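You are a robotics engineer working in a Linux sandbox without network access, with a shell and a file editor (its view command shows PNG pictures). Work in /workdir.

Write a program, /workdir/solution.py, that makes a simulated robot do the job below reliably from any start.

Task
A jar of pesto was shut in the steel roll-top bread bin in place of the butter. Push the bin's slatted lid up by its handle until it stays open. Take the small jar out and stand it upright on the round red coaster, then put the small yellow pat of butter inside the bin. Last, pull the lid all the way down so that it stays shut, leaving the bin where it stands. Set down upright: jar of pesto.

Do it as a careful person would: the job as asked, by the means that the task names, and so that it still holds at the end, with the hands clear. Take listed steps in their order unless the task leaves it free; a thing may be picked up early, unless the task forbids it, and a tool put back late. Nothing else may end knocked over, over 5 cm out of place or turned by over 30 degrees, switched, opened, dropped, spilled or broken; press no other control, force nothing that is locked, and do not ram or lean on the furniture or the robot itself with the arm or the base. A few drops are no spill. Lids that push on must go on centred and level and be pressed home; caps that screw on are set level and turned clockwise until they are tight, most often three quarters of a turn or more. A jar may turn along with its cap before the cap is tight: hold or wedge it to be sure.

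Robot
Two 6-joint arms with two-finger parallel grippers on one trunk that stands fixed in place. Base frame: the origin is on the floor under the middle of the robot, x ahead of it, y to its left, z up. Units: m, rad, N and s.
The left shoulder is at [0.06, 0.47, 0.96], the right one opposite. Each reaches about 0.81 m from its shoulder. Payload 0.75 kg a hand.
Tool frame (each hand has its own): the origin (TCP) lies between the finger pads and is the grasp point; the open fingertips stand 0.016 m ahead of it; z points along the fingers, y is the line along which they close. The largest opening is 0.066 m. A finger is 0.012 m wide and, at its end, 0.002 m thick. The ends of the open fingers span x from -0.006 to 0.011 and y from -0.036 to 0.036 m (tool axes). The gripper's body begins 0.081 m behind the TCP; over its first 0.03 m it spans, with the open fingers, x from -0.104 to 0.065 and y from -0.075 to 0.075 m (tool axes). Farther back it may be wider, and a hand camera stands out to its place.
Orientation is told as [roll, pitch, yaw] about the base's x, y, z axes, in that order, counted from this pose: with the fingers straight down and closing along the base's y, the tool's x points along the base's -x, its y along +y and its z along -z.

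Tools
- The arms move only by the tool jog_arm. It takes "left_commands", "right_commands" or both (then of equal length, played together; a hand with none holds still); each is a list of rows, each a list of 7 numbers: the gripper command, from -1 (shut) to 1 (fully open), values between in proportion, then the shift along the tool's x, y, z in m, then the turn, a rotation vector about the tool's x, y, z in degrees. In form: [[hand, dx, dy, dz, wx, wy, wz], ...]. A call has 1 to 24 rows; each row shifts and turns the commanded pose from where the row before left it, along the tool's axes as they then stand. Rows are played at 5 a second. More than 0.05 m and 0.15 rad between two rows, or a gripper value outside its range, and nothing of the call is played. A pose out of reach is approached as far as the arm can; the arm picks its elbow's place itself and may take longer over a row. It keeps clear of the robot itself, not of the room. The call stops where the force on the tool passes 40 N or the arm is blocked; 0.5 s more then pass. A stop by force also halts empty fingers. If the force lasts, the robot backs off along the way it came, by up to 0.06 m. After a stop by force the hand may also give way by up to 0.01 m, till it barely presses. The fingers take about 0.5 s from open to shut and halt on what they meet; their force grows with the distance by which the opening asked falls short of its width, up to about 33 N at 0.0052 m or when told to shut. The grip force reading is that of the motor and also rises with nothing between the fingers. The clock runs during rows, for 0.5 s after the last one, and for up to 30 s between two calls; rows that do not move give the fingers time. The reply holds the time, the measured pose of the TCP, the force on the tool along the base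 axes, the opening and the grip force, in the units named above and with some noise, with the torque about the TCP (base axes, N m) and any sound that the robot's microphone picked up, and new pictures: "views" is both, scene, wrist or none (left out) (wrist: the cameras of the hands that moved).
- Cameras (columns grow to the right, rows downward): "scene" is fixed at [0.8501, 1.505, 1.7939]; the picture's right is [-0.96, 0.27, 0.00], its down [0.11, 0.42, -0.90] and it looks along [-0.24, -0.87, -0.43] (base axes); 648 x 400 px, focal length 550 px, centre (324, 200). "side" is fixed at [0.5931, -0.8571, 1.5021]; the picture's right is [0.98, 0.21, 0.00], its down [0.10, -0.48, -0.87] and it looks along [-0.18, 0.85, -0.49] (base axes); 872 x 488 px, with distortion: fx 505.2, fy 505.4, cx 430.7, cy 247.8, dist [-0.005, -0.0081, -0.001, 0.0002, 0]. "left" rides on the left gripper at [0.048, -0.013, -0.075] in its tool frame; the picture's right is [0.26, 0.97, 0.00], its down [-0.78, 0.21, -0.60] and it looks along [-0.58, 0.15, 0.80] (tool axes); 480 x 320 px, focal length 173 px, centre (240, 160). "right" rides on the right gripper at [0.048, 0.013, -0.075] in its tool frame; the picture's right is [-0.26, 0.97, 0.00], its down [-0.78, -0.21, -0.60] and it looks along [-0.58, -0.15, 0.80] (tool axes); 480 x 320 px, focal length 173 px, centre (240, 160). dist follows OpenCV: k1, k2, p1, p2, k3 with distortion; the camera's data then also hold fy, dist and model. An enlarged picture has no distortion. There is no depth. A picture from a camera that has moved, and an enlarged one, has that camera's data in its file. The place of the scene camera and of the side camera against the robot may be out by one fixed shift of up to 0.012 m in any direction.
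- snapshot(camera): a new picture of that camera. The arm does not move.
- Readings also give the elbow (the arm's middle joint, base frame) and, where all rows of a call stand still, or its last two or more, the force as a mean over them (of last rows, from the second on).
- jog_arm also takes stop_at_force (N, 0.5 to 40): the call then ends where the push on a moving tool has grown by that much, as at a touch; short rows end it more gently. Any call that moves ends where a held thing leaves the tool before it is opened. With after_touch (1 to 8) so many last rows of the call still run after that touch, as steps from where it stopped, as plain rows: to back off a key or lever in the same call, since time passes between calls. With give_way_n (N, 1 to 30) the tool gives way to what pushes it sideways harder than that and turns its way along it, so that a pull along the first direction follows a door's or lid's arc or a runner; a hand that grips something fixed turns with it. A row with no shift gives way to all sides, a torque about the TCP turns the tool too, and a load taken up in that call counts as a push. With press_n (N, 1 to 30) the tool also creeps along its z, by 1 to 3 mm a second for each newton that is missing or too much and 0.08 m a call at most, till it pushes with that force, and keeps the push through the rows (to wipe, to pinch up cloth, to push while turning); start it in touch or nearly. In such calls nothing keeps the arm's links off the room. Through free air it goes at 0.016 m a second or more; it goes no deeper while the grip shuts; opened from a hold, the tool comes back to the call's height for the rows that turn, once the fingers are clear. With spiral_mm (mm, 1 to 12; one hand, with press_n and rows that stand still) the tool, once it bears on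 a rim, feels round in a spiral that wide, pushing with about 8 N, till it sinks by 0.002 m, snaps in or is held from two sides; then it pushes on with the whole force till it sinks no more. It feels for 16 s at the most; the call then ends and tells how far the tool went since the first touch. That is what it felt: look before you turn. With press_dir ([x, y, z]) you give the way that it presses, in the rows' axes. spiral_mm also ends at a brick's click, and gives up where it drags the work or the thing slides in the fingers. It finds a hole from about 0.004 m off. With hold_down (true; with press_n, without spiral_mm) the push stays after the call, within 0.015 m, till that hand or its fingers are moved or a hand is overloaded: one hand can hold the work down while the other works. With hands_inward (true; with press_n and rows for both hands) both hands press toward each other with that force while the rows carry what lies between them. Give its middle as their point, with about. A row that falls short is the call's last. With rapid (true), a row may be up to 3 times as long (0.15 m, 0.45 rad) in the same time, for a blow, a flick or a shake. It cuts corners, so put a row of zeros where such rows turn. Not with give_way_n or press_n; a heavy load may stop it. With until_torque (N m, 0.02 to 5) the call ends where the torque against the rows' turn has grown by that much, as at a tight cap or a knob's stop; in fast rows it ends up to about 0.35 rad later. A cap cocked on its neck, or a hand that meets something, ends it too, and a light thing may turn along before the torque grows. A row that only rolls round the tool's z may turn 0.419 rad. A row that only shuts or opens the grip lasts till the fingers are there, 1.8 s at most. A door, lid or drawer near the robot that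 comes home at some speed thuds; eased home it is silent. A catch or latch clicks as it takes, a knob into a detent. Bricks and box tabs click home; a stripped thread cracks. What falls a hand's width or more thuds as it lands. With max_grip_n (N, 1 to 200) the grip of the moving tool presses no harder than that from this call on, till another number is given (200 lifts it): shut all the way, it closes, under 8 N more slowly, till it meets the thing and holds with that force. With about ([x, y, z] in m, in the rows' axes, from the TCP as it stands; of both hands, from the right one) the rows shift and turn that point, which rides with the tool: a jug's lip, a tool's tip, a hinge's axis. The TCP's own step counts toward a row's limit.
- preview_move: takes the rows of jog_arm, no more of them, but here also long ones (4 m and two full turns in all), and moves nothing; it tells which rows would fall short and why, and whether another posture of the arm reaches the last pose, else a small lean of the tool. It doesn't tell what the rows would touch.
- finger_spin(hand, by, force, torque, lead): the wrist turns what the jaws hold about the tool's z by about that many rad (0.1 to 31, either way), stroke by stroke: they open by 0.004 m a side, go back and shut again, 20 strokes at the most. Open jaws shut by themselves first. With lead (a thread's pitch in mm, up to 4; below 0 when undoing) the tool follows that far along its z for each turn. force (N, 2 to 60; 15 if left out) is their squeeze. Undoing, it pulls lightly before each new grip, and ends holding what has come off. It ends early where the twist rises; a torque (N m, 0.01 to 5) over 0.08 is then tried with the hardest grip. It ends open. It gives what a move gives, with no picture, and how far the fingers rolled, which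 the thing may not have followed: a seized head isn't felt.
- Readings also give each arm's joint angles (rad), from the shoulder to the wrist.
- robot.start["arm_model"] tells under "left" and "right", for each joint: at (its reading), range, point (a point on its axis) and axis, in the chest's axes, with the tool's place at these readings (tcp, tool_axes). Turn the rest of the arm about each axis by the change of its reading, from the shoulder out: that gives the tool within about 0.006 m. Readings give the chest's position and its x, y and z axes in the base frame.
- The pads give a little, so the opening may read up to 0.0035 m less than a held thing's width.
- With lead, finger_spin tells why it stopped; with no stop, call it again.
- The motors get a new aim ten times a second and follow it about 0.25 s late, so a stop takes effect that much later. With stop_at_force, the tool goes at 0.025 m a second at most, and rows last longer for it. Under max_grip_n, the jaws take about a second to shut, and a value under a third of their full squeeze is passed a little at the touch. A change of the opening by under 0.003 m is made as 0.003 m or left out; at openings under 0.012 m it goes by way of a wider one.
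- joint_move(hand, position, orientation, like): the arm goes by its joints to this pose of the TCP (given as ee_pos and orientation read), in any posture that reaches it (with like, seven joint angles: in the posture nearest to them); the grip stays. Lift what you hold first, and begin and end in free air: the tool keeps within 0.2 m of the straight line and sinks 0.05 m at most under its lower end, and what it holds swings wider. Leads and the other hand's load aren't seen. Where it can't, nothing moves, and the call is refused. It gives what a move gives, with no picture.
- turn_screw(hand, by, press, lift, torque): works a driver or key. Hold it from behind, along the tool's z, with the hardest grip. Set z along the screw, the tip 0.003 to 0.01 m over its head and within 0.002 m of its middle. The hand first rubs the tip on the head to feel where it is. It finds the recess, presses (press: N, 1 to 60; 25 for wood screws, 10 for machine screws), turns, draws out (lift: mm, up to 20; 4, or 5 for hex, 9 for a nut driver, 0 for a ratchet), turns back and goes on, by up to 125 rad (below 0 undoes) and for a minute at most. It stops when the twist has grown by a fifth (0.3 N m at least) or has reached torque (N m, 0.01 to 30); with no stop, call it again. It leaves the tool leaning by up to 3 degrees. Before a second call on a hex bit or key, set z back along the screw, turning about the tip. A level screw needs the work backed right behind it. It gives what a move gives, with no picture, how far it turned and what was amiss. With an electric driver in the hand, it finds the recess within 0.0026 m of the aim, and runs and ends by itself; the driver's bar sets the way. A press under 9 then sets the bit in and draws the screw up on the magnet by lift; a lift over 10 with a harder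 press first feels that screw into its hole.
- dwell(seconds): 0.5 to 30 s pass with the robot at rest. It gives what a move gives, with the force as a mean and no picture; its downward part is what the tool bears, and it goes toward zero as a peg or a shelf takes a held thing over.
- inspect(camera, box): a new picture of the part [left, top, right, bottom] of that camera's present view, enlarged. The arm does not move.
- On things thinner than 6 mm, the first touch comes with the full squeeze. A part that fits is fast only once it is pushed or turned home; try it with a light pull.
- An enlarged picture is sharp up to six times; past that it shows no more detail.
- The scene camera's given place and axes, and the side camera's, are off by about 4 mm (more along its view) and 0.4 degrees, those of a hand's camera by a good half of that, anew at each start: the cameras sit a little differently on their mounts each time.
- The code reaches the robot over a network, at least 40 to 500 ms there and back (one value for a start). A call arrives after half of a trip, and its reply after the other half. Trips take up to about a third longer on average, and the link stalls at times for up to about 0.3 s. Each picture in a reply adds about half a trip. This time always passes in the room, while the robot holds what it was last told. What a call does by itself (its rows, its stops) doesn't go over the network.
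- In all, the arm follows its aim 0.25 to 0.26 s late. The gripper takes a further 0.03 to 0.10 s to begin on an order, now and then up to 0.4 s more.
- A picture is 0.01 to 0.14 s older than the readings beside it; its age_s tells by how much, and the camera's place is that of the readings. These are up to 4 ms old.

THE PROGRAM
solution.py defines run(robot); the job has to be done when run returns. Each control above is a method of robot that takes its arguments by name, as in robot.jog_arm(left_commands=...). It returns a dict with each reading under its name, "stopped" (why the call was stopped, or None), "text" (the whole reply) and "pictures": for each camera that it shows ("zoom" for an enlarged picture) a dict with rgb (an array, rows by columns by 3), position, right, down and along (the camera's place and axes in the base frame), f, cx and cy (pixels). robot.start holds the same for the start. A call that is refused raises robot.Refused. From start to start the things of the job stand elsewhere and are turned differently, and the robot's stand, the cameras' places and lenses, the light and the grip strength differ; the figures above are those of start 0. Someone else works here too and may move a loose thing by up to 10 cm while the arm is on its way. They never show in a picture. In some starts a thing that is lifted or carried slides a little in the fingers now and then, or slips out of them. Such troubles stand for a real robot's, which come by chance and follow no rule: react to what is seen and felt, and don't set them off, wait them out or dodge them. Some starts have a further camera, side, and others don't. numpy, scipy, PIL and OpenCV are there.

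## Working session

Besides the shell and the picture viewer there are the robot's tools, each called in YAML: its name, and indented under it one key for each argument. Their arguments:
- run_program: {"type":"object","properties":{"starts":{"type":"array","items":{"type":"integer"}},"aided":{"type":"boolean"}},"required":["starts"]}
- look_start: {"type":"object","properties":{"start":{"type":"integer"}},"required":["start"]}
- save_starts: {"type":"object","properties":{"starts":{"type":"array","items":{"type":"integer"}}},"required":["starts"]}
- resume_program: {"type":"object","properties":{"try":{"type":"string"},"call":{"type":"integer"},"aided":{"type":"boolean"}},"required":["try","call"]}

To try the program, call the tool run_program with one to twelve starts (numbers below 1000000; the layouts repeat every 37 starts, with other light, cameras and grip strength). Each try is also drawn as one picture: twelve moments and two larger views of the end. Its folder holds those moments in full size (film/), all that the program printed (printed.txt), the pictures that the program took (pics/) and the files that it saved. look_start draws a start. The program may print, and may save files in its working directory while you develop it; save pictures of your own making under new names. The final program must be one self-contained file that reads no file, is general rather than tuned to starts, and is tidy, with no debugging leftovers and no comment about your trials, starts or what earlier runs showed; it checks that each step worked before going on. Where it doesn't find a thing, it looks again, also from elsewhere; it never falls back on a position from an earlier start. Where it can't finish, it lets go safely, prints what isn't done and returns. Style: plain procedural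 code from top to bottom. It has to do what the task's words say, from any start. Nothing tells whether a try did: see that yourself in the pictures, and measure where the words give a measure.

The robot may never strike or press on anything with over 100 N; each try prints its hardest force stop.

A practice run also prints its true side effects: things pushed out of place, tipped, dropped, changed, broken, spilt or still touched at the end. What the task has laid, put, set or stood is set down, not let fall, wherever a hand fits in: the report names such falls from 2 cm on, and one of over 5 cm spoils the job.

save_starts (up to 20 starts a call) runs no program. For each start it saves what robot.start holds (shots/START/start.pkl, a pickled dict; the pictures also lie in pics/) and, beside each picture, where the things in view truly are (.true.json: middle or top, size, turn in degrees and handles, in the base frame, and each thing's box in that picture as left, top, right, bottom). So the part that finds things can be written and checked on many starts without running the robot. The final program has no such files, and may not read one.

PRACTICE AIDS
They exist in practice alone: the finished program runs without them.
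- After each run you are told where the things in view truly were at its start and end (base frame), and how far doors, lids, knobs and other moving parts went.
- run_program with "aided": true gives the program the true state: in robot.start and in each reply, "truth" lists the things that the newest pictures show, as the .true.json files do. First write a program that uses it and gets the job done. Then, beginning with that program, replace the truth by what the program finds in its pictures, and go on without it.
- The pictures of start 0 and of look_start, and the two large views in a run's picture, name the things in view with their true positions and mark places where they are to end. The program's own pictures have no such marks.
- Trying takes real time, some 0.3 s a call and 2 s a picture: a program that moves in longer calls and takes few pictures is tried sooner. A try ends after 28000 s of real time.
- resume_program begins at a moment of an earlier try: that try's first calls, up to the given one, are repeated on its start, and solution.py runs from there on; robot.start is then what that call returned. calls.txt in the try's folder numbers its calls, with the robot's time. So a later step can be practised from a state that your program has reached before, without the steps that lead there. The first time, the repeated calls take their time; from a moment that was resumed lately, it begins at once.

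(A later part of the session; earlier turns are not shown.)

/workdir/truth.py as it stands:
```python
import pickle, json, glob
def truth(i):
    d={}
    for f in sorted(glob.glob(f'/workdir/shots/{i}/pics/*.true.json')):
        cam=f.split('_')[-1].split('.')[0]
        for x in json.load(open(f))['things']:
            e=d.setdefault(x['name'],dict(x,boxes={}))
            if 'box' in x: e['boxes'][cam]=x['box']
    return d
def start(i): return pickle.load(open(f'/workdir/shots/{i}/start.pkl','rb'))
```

View /workdir/runs/004_start2/film.png

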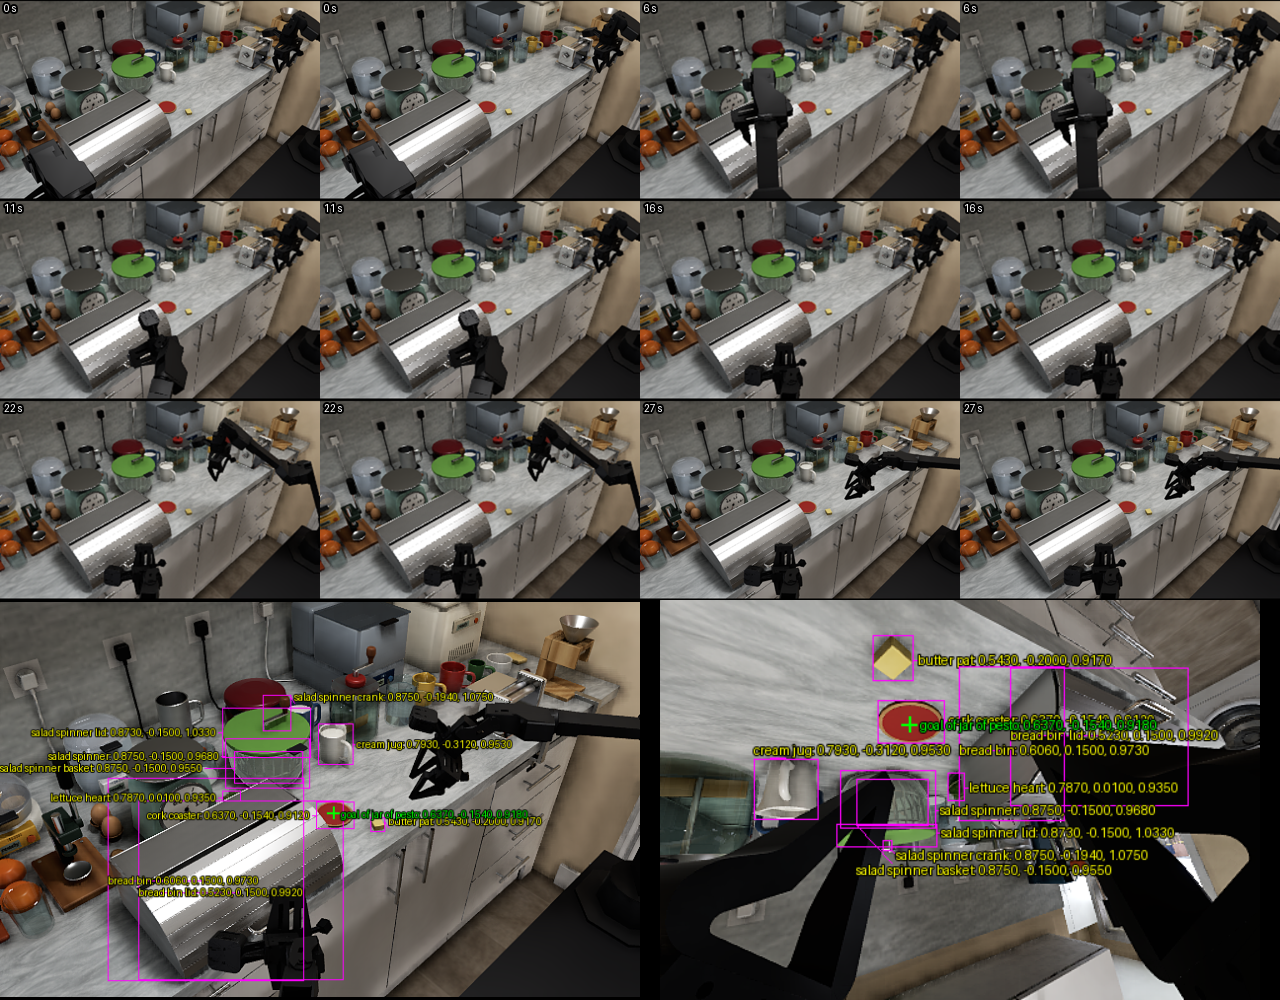

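View /workdir/v/a.png

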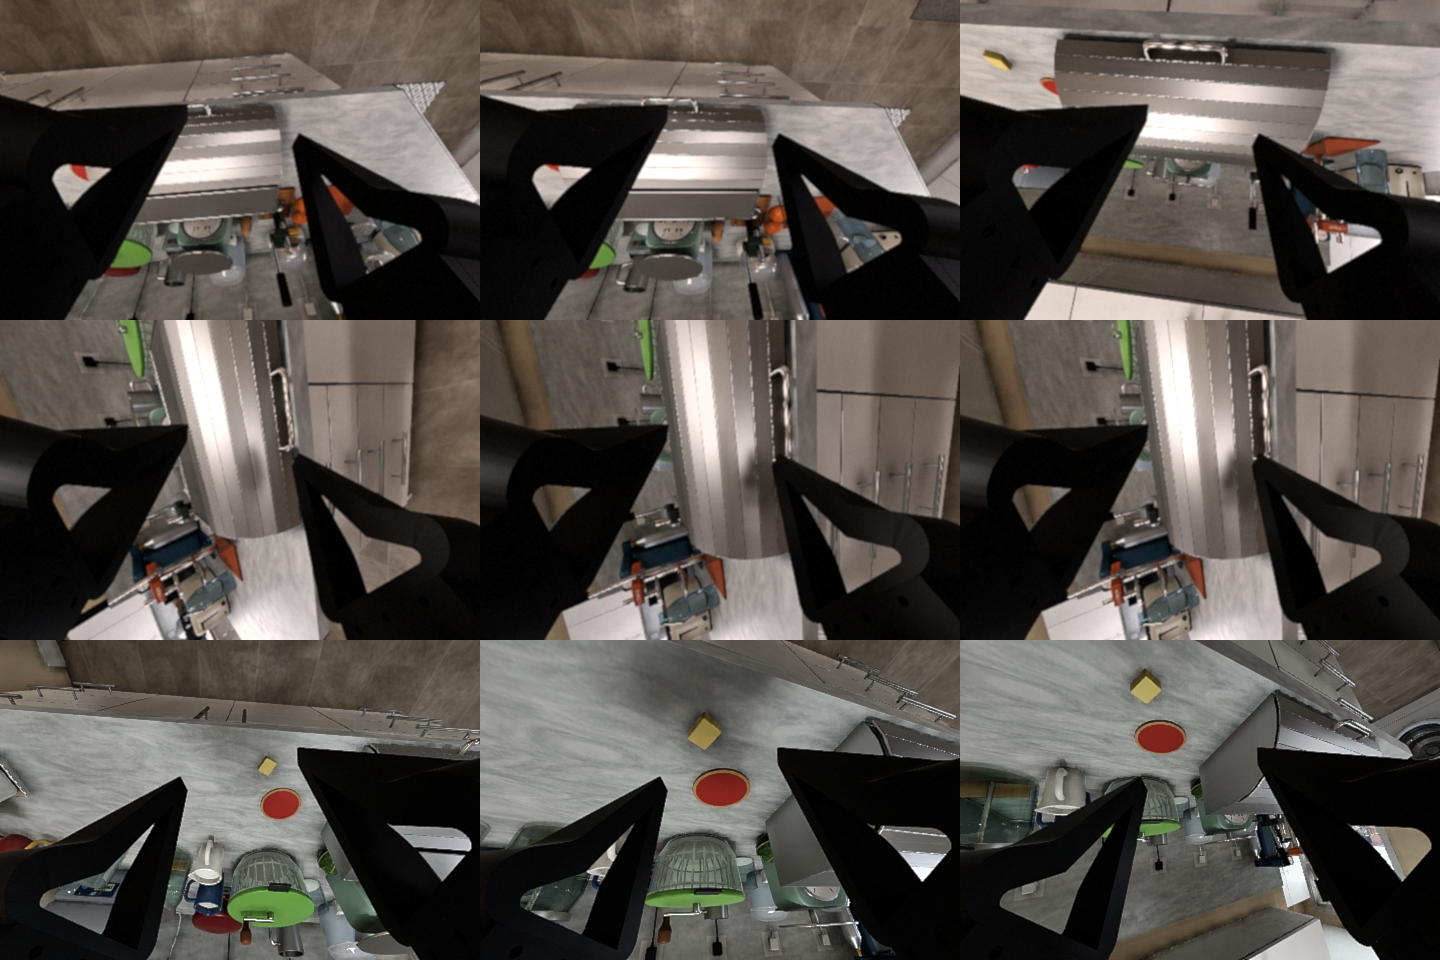

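```bash
cd /workdir; cat > vis.py <<'E'
import numpy as np, cv2, json
def loadpic(f):
    P=json.load(open(f.replace('.png','.json')))
    for k in ('position','right','down','along'): P[k]=np.array(P[k])
    P['rgb']=cv2.imread(f)[:,:,::-1].copy()
    return P
def proj(P,X):
    d=np.asarray(X,float)-P['position']
    z=d@P['along']
    return np.stack([P['cx']+P['f']*(d@P['right'])/z,P['cy']+P['f']*(d@P['down'])/z],-1)
def ray(P,u):
    u=np.asarray(u,float)
    return P['along']+np.multiply.outer((u[...,0]-P['cx'])/P['f'],P['right'])+np.multiply.outer((u[...,1]-P['cy'])/P['f'],P['down'])
E
cat > solution.py <<'E'
import numpy as np, pickle
def proj(P,X):
    d=np.array(X)-P['position']
    return np.array([P['cx']+P['f']*(d@P['right'])/(d@P['along']),P['cy']+P['f']*(d@P['down'])/(d@P['along'])])
def run(robot):
    s=robot.start
    T={t['name']:t for t in s['truth']}
    L=T['bread bin lid']
    for cam in ('scene','side'):
        P=s['pictures'][cam]
        for X,w in ((np.array(L['centre'])+[0.06,0,-0.02],0.27),):
            u=proj(P,X); r=w*P['f']/np.linalg.norm(np.array(X)-P['position'])
            H,W=P['rgb'].shape[:2]
            box=[max(0,int(u[0]-r)),max(0,int(u[1]-r*0.62)),min(W,int(u[0]+r)),min(H,int(u[1]+r*0.62))]
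            o=robot.inspect(camera=cam,box=box)
E
```

```text
(no output)
```

run_program:
  starts: [4,7,16]
  aided: true

```text
start 4: the program ran to its end; ended at 1 s after 2 calls; force stops 0; side effects: none; picture: runs/005_start4/film.png
truly, at the start (base frame, m): bread bin lid middle [0.473, 0.05, 0.992], turned to -0.0 degrees (shut 0.0, open 105.0); cork coaster middle [0.643, -0.206, 0.912], turned -75.0 degrees; butter pat middle [0.545, -0.289, 0.917], turned -65.0 degrees
truly, at the end (base frame, m): bread bin lid middle [0.473, 0.05, 0.992], turned to -0.0 degrees (shut 0.0, open 105.0); cork coaster middle [0.643, -0.206, 0.912], turned -75.0 degrees; butter pat middle [0.545, -0.289, 0.917], turned -65.0 degrees
truly, parts that move: bread bin lid turns from 0 (shut) to 105 (open) degrees: -0 at the start, -0 to -0 on the way, -0 at the end

start 7: the program ran to its end; ended at 1 s after 2 calls; force stops 0; side effects: none; picture: runs/005_start7/film.png
truly, at the start (base frame, m): bread bin lid middle [0.473, 0.05, 0.992], turned to -0.0 degrees (shut 0.0, open 105.0); jar of pesto middle [0.51, -0.02, 0.951], turned -90.0 degrees; cork coaster middle [0.643, -0.258, 0.912], turned 107.0 degrees; butter pat middle [0.533, -0.419, 0.917], turned 177.0 degrees
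truly, at the end (base frame, m): bread bin lid middle [0.473, 0.05, 0.992], turned to -0.0 degrees (shut 0.0, open 105.0); jar of pesto middle [0.51, -0.02, 0.951], turned -90.0 degrees; cork coaster middle [0.643, -0.258, 0.912], turned 107.0 degrees; butter pat middle [0.533, -0.419, 0.917], turned 177.0 degrees
truly, parts that move: bread bin lid turns from 0 (shut) to 105 (open) degrees: -0 at the start, -0 to -0 on the way, -0 at the end

start 16: the program ran to its end; ended at 0 s after 2 calls; force stops 0; side effects: none; picture: runs/005_start16/film.png
truly, at the start (base frame, m): bread bin lid middle [0.46, 0.057, 0.992], turned to -0.0 degrees (shut 0.0, open 105.0); jar of pesto middle [0.499, -0.011, 0.951], turned -88.0 degrees; cork coaster middle [0.506, -0.2, 0.912], turned -7.0 degrees; butter pat middle [0.473, -0.295, 0.917], turned -136.0 degrees
truly, at the end (base frame, m): bread bin lid middle [0.46, 0.057, 0.992], turned to -0.0 degrees (shut 0.0, open 105.0); jar of pesto middle [0.499, -0.011, 0.951], turned -88.0 degrees; cork coaster middle [0.506, -0.2, 0.912], turned -7.0 degrees; butter pat middle [0.473, -0.295, 0.917], turned -136.0 degrees
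truly, parts that move: bread bin lid turns from 0 (shut) to 105 (open) degrees: -0 at the start, -0 to -0 on the way, -0 at the end
```

```bash
cd /workdir; cat > t1.py <<'E'
from vis import *
from truth import *
def draw(P,piv,yaw,s=1.0):
    im=cv2.resize(P['rgb'],None,fx=s,fy=s,interpolation=cv2.INTER_CUBIC)
    c,sn=np.cos(yaw),np.sin(yaw);R=np.array([[c,-sn,0],[sn,c,0],[0,0,1]])
    def line(pts,col=(0,255,0)):
        u=proj(P,np.array(pts)@R.T+[piv[0],piv[1],0.91])*s-0.5
        cv2.polylines(im,[np.round(u*16).astype(np.int32)],False,col,1,cv2.LINE_AA,4)
    a=np.radians(np.linspace(0,90,9));r=0.123
    for y in(-0.185,0.185):
        line([[-r*np.cos(t),y,0.011+r*np.sin(t)] for t in a])
        line([[-0.116,y,0],[0.112,y,0],[0.112,y,0.127],[0,y,0.127]],(255,0,255))
    line([[0.112,-.185,0.127],[0.112,.185,0.127]],(255,0,255))
    line([[-0.144,-.05,0.032],[-0.144,.05,0.032]],(255,0,0))
    return im
ims=[]
for r,i in(('005_start4',4),('005_start7',7)):
    L=truth(i)['bread bin lid']
    for k in(1,2):
        P=loadpic(f'runs/{r}/pics/00{k}_zoom.png')
        im=draw(P,L['pivot'],np.arctan2(-L['axis'][0],L['axis'][1]),1.3 if k==1 else 1.07)
        o=np.zeros((525,935,3),np.uint8);h,w=min(525,im.shape[0]),min(935,im.shape[1]);o[:h,:w]=im[:h,:w];ims.append(o)
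cv2.imwrite('v/a.png',np.vstack([np.hstack(ims[:2]),np.hstack(ims[2:])])[:,:,::-1])
E
python3 t1.py
```

```text
(no output)
```

View /workdir/v/a.png

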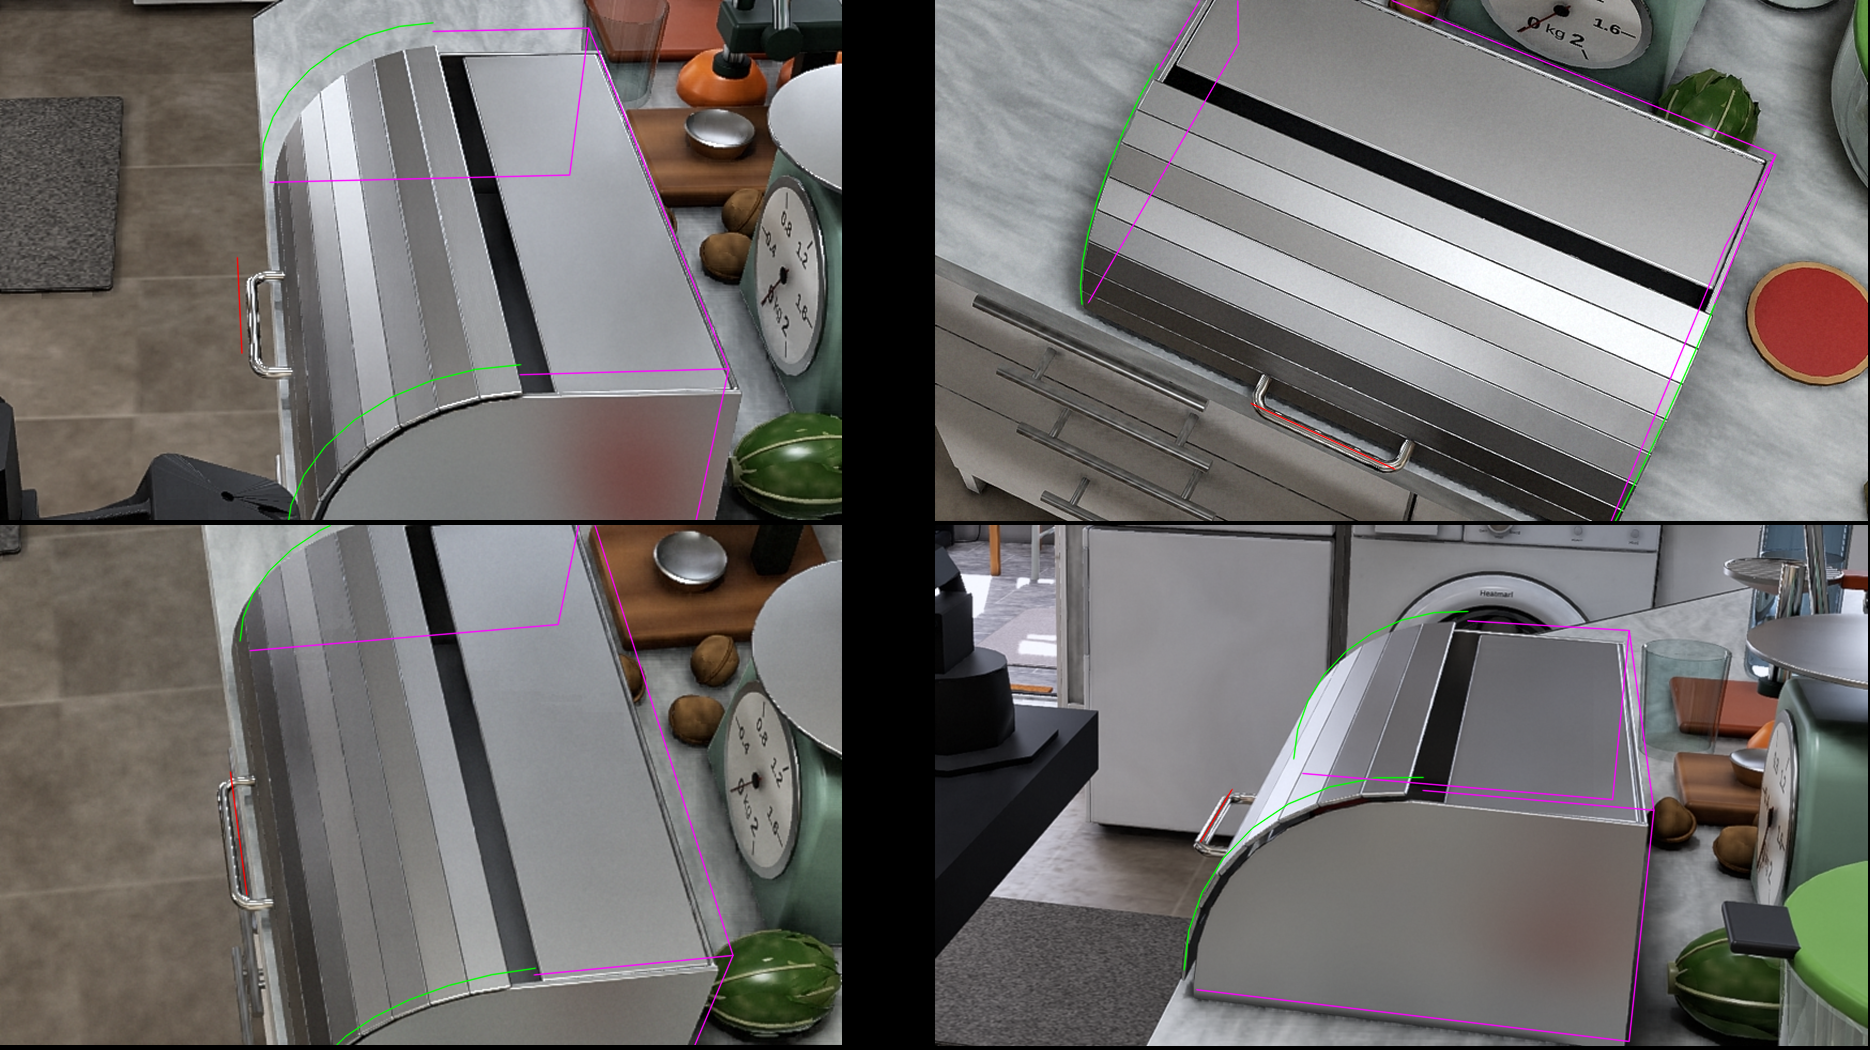

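```bash
cd /workdir; cat > t2.py <<'E'
from vis import *
from truth import *
from scipy.spatial.transform import Rotation as Rot
from scipy.optimize import minimize
from scipy.ndimage import map_coordinates, gaussian_filter
G=dict(r=0.1245,zc=0.0105,hw=0.185,slot=0.02,zt=0.125,xb=0.112,bw=0.185,zb=0.127,hh=0.05,a0=0.,xf=-0.116)
keys=list(G)
def segs(g,C):
    S=[]
    a=np.radians(np.linspace(g['a0']*100,90,10))
    pr=np.c_[-g['r']*np.cos(a),g['zc']+g['r']*np.sin(a)]
    am=(a[1:]+a[:-1])/2
    vis=[(C[0]-pr[i,0])*-np.cos(am[i])+(C[2]-pr[i,1])*np.sin(am[i])>0.15*np.hypot(C[0],C[2]) for i in range(9)]
    for i in range(10):
        if vis[min(i,8)] and vis[max(i-1,0)]: S.append(([pr[i,0],-g['hw'],pr[i,1]],[pr[i,0],g['hw'],pr[i,1]],40))
    for i in range(9):
        if vis[i]:
            for s in(-1,1): S.append(([pr[i,0],s*g['hw'],pr[i,1]],[pr[i+1,0],s*g['hw'],pr[i+1,1]],6))
    S.append(([g['slot'],-.17,g['zt']],[g['slot'],.17,g['zt']],40))
    S.append(([g['xb'],-.18,g['zb']],[g['xb'],.18,g['zb']],40))
    for s in(-1,1):
        S.append(([0.02,s*g['bw'],g['zb']],[g['xb'],s*g['bw'],g['zb']],20))
        if C[1]*s>0.3:
            S.append(([g['xb'],s*g['bw'],0],[g['xb'],s*g['bw'],g['zb']],20))
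            S.append(([g['xf'],s*g['bw'],0],[g['xb'],s*g['bw'],0],30))
    return S
def pts(S):
    X=[];T=[]
    for a,b,n in S:
        a=np.array(a);b=np.array(b);t=(np.arange(n)+.5)/n
        X.append(a+np.outer(t,b-a));T.append(np.tile((b-a)/np.linalg.norm(b-a),(n,1)))
    return np.vstack(X),np.vstack(T)
def field(rgb,s):
    g=np.log(cv2.GaussianBlur(rgb.astype(np.float32).mean(2),(0,0),0.8)+15)
    gx=cv2.Sobel(g,cv2.CV_32F,1,0)/8;gy=cv2.Sobel(g,cv2.CV_32F,0,1)/8
    m=np.hypot(gx,gy)+1e-6; w=1/(m*(m+0.05))
    return [gaussian_filter(x,s) for x in((gx*gx-gy*gy)*w,2*gx*gy*w)]
views=[]
for r,i,ks in(('005_start4',4,(1,2)),('005_start7',7,(1,2)),('005_start16',16,(1,2)),('003_start1',1,(1,3)),('003_start2',2,(1,3))):
    L=truth(i)['bread bin lid'];yaw=np.arctan2(-L['axis'][0],L['axis'][1])
    for k in ks:
        P=loadpic(f'runs/{r}/pics/00{k}_zoom.png')
        R=Rot.from_euler('z',yaw).as_matrix();o=np.array([*L['pivot'][:2],0.91])
        views.append(dict(P=P,R=R,o=o,C=R.T@(P['position']-o),x=np.zeros(6),F={s:field(P['rgb'],s) for s in(1.2,3)}))
def place(v,x,X): return (X@Rot.from_rotvec(x[3:]*4).as_matrix().T+x[:3])@v['R'].T+v['o']
def score(v,x,XT,s):
    X,T=XT
    u=proj(v['P'],place(v,x,X));d=proj(v['P'],place(v,x,X+1e-3*T))-u
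    ph=2*np.arctan2(d[:,0],-d[:,1])
    c=[map_coordinates(f,[u[:,1]-.5,u[:,0]-.5],order=1) for f in v['F'][s]]
    return np.mean(c[0]*np.cos(ph)+c[1]*np.sin(ph))
for v in views:
    XT=pts(segs(G,v['C']));best=None
    for a in np.arange(-.025,.026,.002):
        for b in np.arange(-.025,.026,.002):
            x=np.r_[v['R'].T@(a*v['P']['right']+b*v['P']['down']),0,0,0];sc=score(v,x,XT,3)
            if best is None or sc>best[0]: best=(sc,x)
    v['x']=best[1]
for it in range(6):
    s=3 if it<1 else 1.2
    for v in views:
        XT=pts(segs(G,v['C']))
        r=minimize(lambda x:-score(v,x*1e-3,XT,s)+2e-5*np.sum(x[:3]**2)+5e-4*np.sum(x[3:]**2),v['x']*1e3,method='BFGS',options=dict(eps=0.02,maxiter=30));v['x']=r.x*1e-3
    r=minimize(lambda y:-sum(score(v,v['x'],pts(segs(dict(zip(keys,y*1e-3)),v['C'])),s) for v in views),np.array([G[k] for k in keys])*1e3,method='BFGS',options=dict(eps=0.02,maxiter=15))
    G=dict(zip(keys,r.x*1e-3));print(r.fun,{k:round(float(x),4) for k,x in G.items()})
ims=[]
for v in views:
    print(np.round(v['x']*1e3,1))
    im=v['P']['rgb'].copy()
    for a,b,n in segs(G,v['C'])+[([-0.144,-.05,.032],[-0.144,.05,.032],1)]:
        u=proj(v['P'],place(v,v['x'],np.array([a,b])))-.5
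        cv2.polylines(im,[np.round(u*16).astype(np.int32)],False,(0,255,0),1,cv2.LINE_AA,4)
    ims.append(cv2.resize(im,(800,470)))
cv2.imwrite('v/a.png',np.vstack([np.hstack(ims[:2]),np.hstack(ims[4:6]),np.hstack(ims[6:8])])[:,:,::-1])
import pickle;pickle.dump((G,[{k:v[k] for k in('P','R','o','x')} for v in views]),open('geo.pkl','wb'))
E
time python3 t2.py
```

```text
-2.887093347214572 {'r': 0.1261, 'zc': 0.0083, 'hw': 0.1845, 'slot': 0.0193, 'zt': 0.1284, 'xb': 0.1158, 'bw': 0.1824, 'zb': 0.1266, 'hh': 0.05, 'a0': -0.0011, 'xf': -0.116}
-4.049786993122363 {'r': 0.1264, 'zc': 0.0078, 'hw': 0.1841, 'slot': 0.0188, 'zt': 0.129, 'xb': 0.1163, 'bw': 0.1821, 'zb': 0.127, 'hh': 0.05, 'a0': -0.0015, 'xf': -0.1161}
-4.1310221085695975 {'r': 0.1267, 'zc': 0.0074, 'hw': 0.1842, 'slot': 0.0187, 'zt': 0.1288, 'xb': 0.1165, 'bw': 0.1816, 'zb': 0.1274, 'hh': 0.05, 'a0': -0.0022, 'xf': -0.1161}
-4.178610641768219 {'r': 0.1268, 'zc': 0.0072, 'hw': 0.1842, 'slot': 0.0187, 'zt': 0.1287, 'xb': 0.1165, 'bw': 0.1811, 'zb': 0.1274, 'hh': 0.05, 'a0': -0.0029, 'xf': -0.1161}
-4.189506628526084 {'r': 0.1268, 'zc': 0.0071, 'hw': 0.1841, 'slot': 0.0185, 'zt': 0.1286, 'xb': 0.1165, 'bw': 0.1809, 'zb': 0.1275, 'hh': 0.05, 'a0': -0.003, 'xf': -0.1161}
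-4.19108299417885 {'r': 0.1268, 'zc': 0.0071, 'hw': 0.1841, 'slot': 0.0185, 'zt': 0.1286, 'xb': 0.1165, 'bw': 0.1809, 'zb': 0.1275, 'hh': 0.05, 'a0': -0.003, 'xf': -0.1161}
[  3.5 -14.1 -11.6  -0.6  -5.   -0.2]
[-8.1 -2.1 -3.7 -0.7 -4.1 -0.1]
[-13.4 -10.7  -5.5  -0.5  -1.9   0.1]
[-6.8 -4.8 -8.8  0.3 -2.9  0.9]
[-16.3  -8.7  -9.2  -0.8  -3.    0.8]
[-5.8 -5.  -9.4  0.5 -3.   0.7]
[-14.   13.1  -5.    0.6  -1.7  -0.1]
[-4.3 -5.2 -6.   0.2 -3.2  0.1]
[-17.7   5.6  -2.5   1.5  -1.6   1.3]
[-0.4 -1.5 -6.9 -1.7  0.7  0.5]
real	0m18.021s
user	0m17.972s
sys	0m0.140s
```

View /workdir/v/a.png

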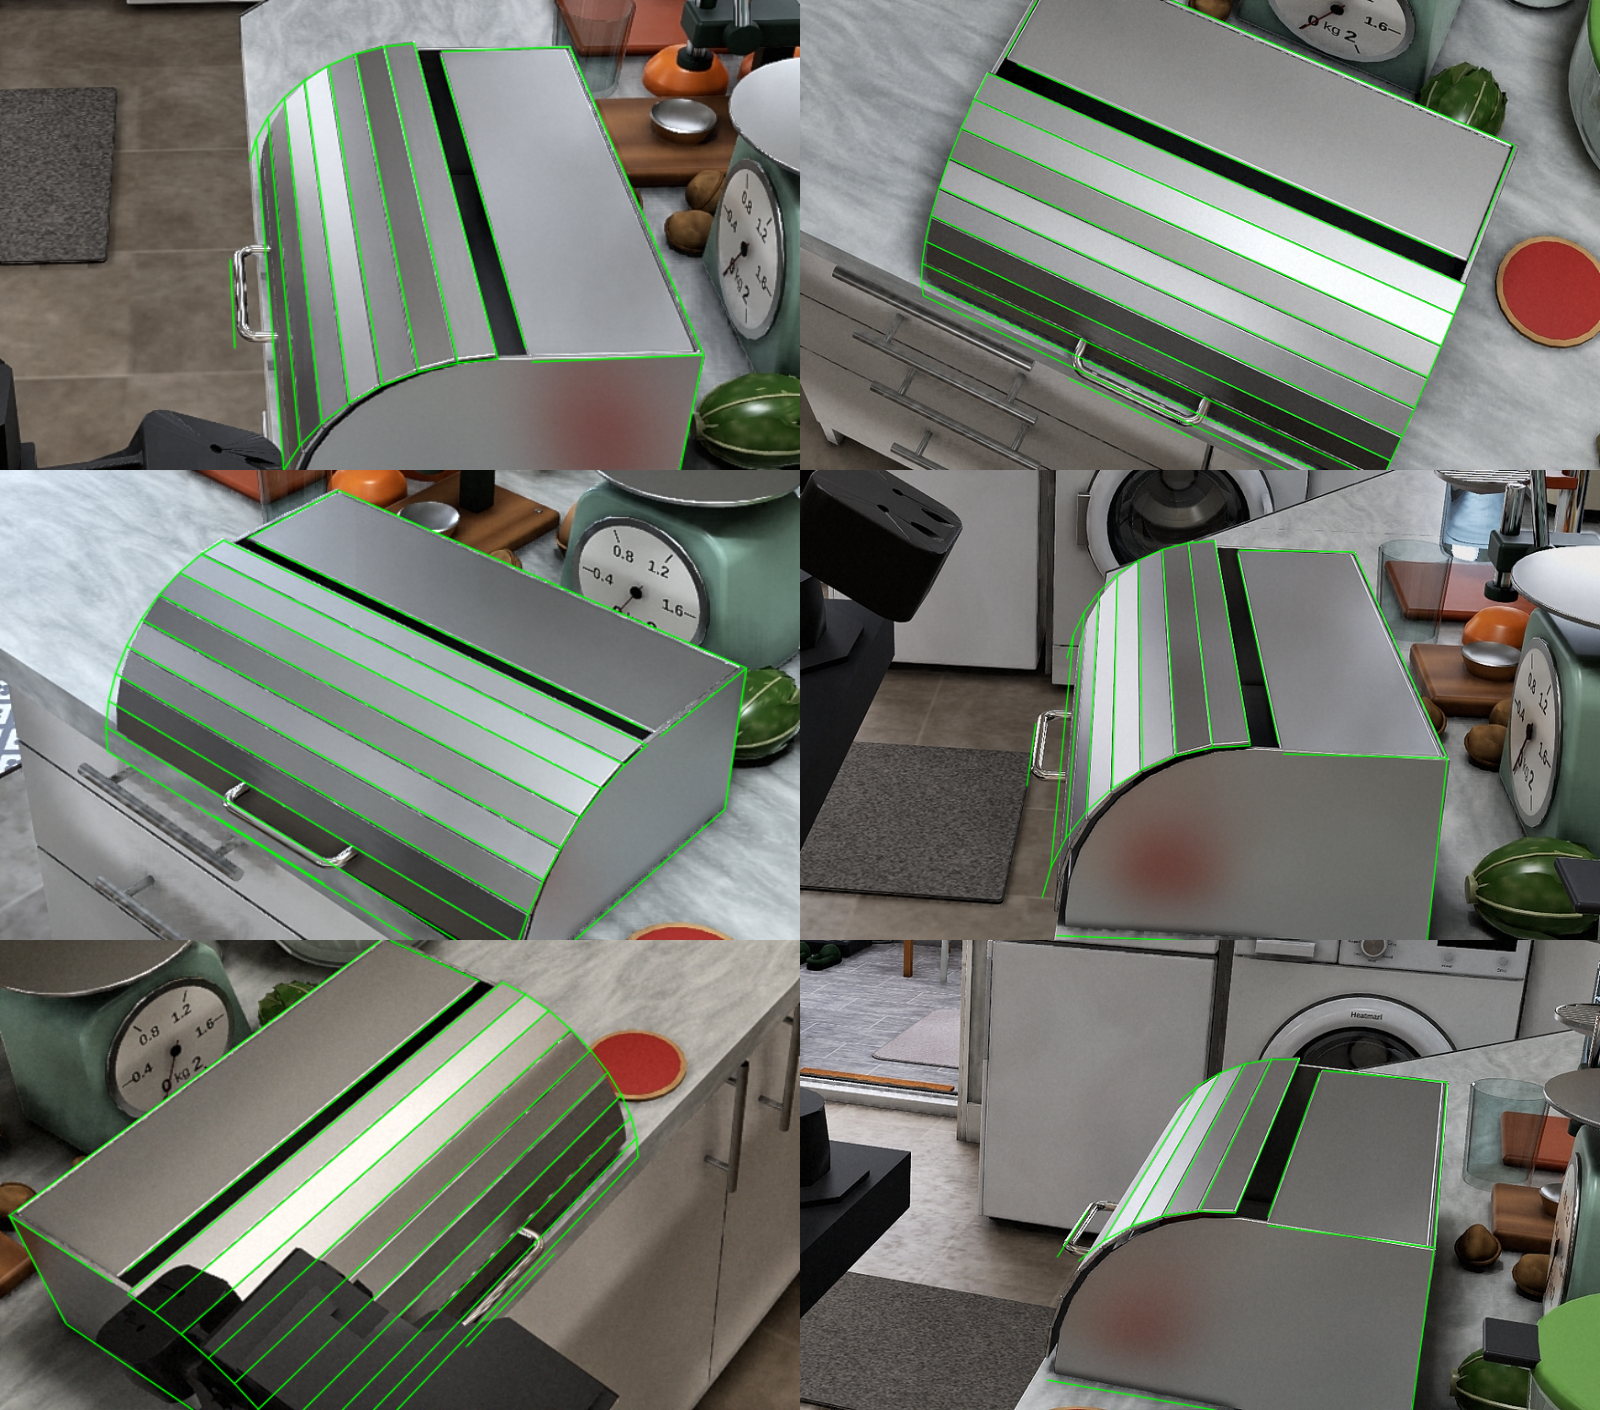

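```bash
cd /workdir; python3 - <<'E'
s=open('t2.py').read()
s=s.replace("G=dict(r=0.1245,zc=0.0105,hw=0.185,slot=0.02,zt=0.125,xb=0.112,bw=0.185,zb=0.127,hh=0.05,a0=0.,xf=-0.116)","G=dict(r=0.119,rz=0.122,zc=0.013,hw=0.184,slot=0.019,zt=0.127,xb=0.113,bw=0.182,zb=0.127,hh=0.052,a0=0.,xf=-0.116,hr=0.004,x0=0.,z0=0.002)")
s=s.replace("pr=np.c_[-g['r']*np.cos(a),g['zc']+g['r']*np.sin(a)]","pr=np.c_[g['x0']-g['r']*np.cos(a),g['zc']+g['rz']*np.sin(a)]")
s=s.replace("S.append(([g['xf'],s*g['bw'],0],[g['xb'],s*g['bw'],0],30))","S.append(([g['xf'],s*g['bw'],g['z0']],[g['xb'],s*g['bw'],g['z0']],30))")
s=s.replace("    return S\n","""    for a,b,n in(([-.144,-.04,.032],[-.144,.04,.032],20),([-.137,-g['hh'],.032],[-.12,-g['hh'],.032],8),([-.137,g['hh'],.032],[-.12,g['hh'],.032],8)):
        a=np.array(a);b=np.array(b);e=np.cross(b-a,C-a);e*=g['hr']/np.linalg.norm(e)
        S+=[(a+e,b+e,n),(a-e,b-e,n)]
    return S
""")
s=s.replace("+[([-0.144,-.05,.032],[-0.144,.05,.032],1)]","").replace("range(6)","range(10)").replace("5e-4*np.sum(x[3:]**2)","1.5e-3*np.sum(x[3:]**2)")
open('t2.py','w').write(s)
E
time python3 t2.py | tail -12
```

```text
-3.3554673811600177 {'r': 0.1193, 'rz': 0.1189, 'zc': 0.0128, 'hw': 0.1864, 'slot': 0.0172, 'zt': 0.1243, 'xb': 0.1161, 'bw': 0.1826, 'zb': 0.1258, 'hh': 0.0493, 'a0': -0.0017, 'xf': -0.1159, 'hr': -0.0, 'x0': -0.0022, 'z0': 0.003}
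-3.363223619719143 {'r': 0.1194, 'rz': 0.1186, 'zc': 0.0129, 'hw': 0.1865, 'slot': 0.0172, 'zt': 0.1241, 'xb': 0.1161, 'bw': 0.1827, 'zb': 0.1257, 'hh': 0.0491, 'a0': -0.0021, 'xf': -0.1161, 'hr': -0.0, 'x0': -0.0023, 'z0': 0.0028}
[  5.2  -5.8 -14.9  -0.4  -1.4   0.5]
[-12.1  -0.4 -10.1  -0.2   1.   -0.2]
[-10.5  -5.2  -9.   -0.3  -0.9  -0.6]
[-7.1 -8.3 -5.8 -0.4 -0.9  0.5]
[ -1.8   2.5 -18.2  -0.1   0.3   0.4]
[-4.8  1.2 -9.6  0.2 -0.8  0.8]
[ -3.8   7.2 -12.8  -0.    0.6   0.3]
[-4.7 -7.2 -3.5 -0.5 -1.1  0.2]
[  2.5  -5.6 -17.2  -1.2   0.9  -0.2]
[-0.  -5.2 -4.2 -1.1  0.9  0.1]
real	0m46.918s
user	0m46.982s
sys	0m0.116s
```

View /workdir/v/a.png

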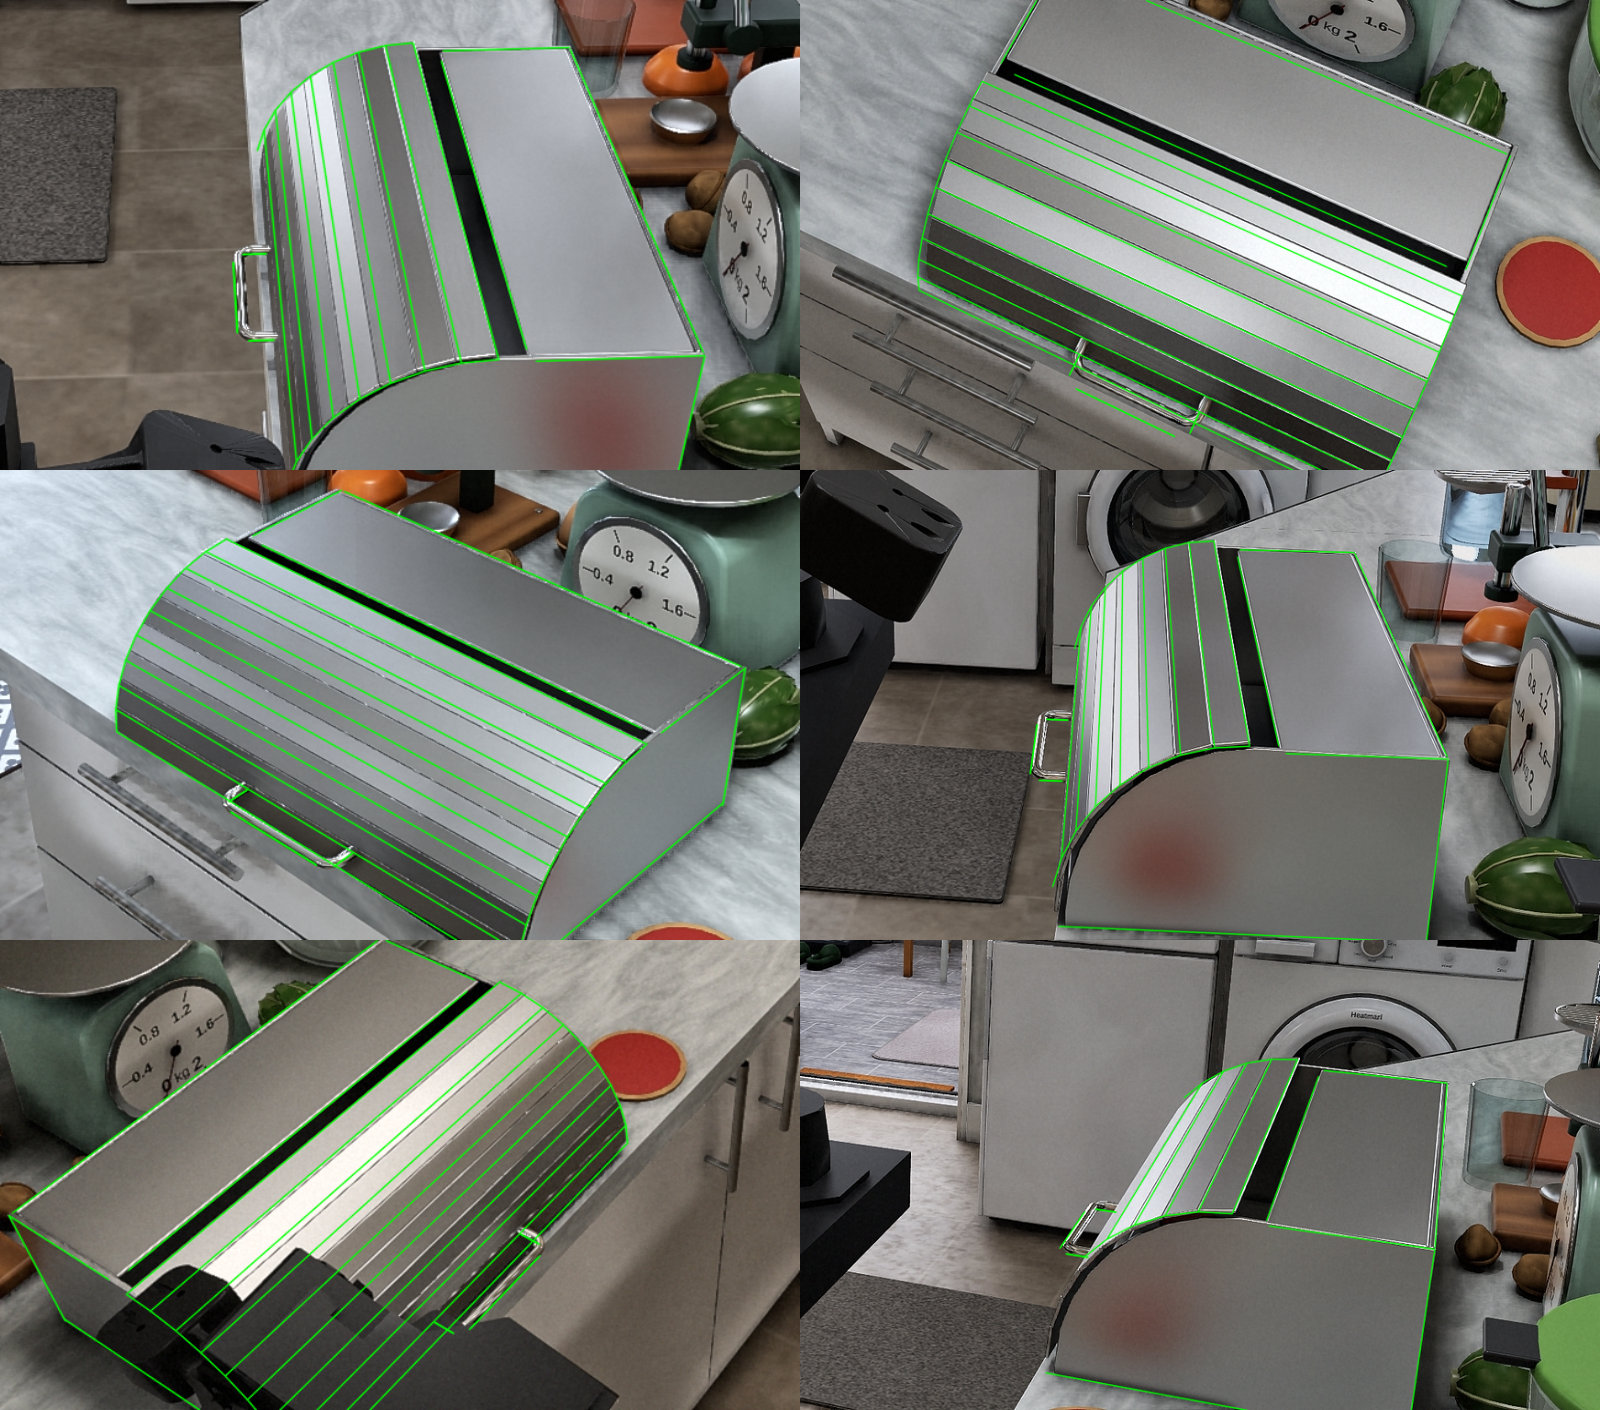

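```bash
cd /workdir; sed -i 's/,90,10))/,90,9))/; s/range(9)/range(8)/g; s/for i in range(10):/for i in range(9):/; s/min(i,8)/min(i,7)/; s/e\*=g\[.hr.\]/e*=0.003/; s/r=0.119,rz=0.122,zc=0.013,hw=0.184/r=0.120,rz=0.120,zc=0.014,hw=0.185/; s/hh=0.052/hh=0.05/' t2.py; time python3 t2.py | tail -12
```

```text
-4.585299682838201 {'r': 0.1171, 'rz': 0.1199, 'zc': 0.0131, 'hw': 0.1855, 'slot': 0.0164, 'zt': 0.1267, 'xb': 0.1154, 'bw': 0.1818, 'zb': 0.1264, 'hh': 0.0505, 'a0': -0.0002, 'xf': -0.116, 'hr': 0.004, 'x0': -0.0019, 'z0': 0.0027}
-4.587977941767307 {'r': 0.1171, 'rz': 0.1199, 'zc': 0.013, 'hw': 0.1855, 'slot': 0.0164, 'zt': 0.1267, 'xb': 0.1153, 'bw': 0.1818, 'zb': 0.1264, 'hh': 0.0505, 'a0': -0.0002, 'xf': -0.116, 'hr': 0.004, 'x0': -0.0019, 'z0': 0.0027}
[  4.9  -9.1 -13.1  -0.5  -1.4  -0.1]
[-5.  -1.  -7.8 -0.3  0.3  0. ]
[-10.9  -7.   -7.6  -0.   -0.6   0.5]
[-6.1 -1.5 -8.1  0.6 -0.7  0.8]
[ -7.6  -1.4 -14.4  -0.5   0.6   0.3]
[-4.9 -2.5 -8.6  0.1  0.1  0.5]
[ -4.1   4.2 -14.    0.6  -0.2   0.3]
[-4.  -1.  -5.7  0.4 -0.7  0.3]
[ -5.9  -1.  -10.9   0.    0.1   0.4]
[ 0.9 -2.  -6.9 -0.1 -0.2 -0.5]
real	1m5.196s
user	1m5.277s
sys	0m0.080s
```

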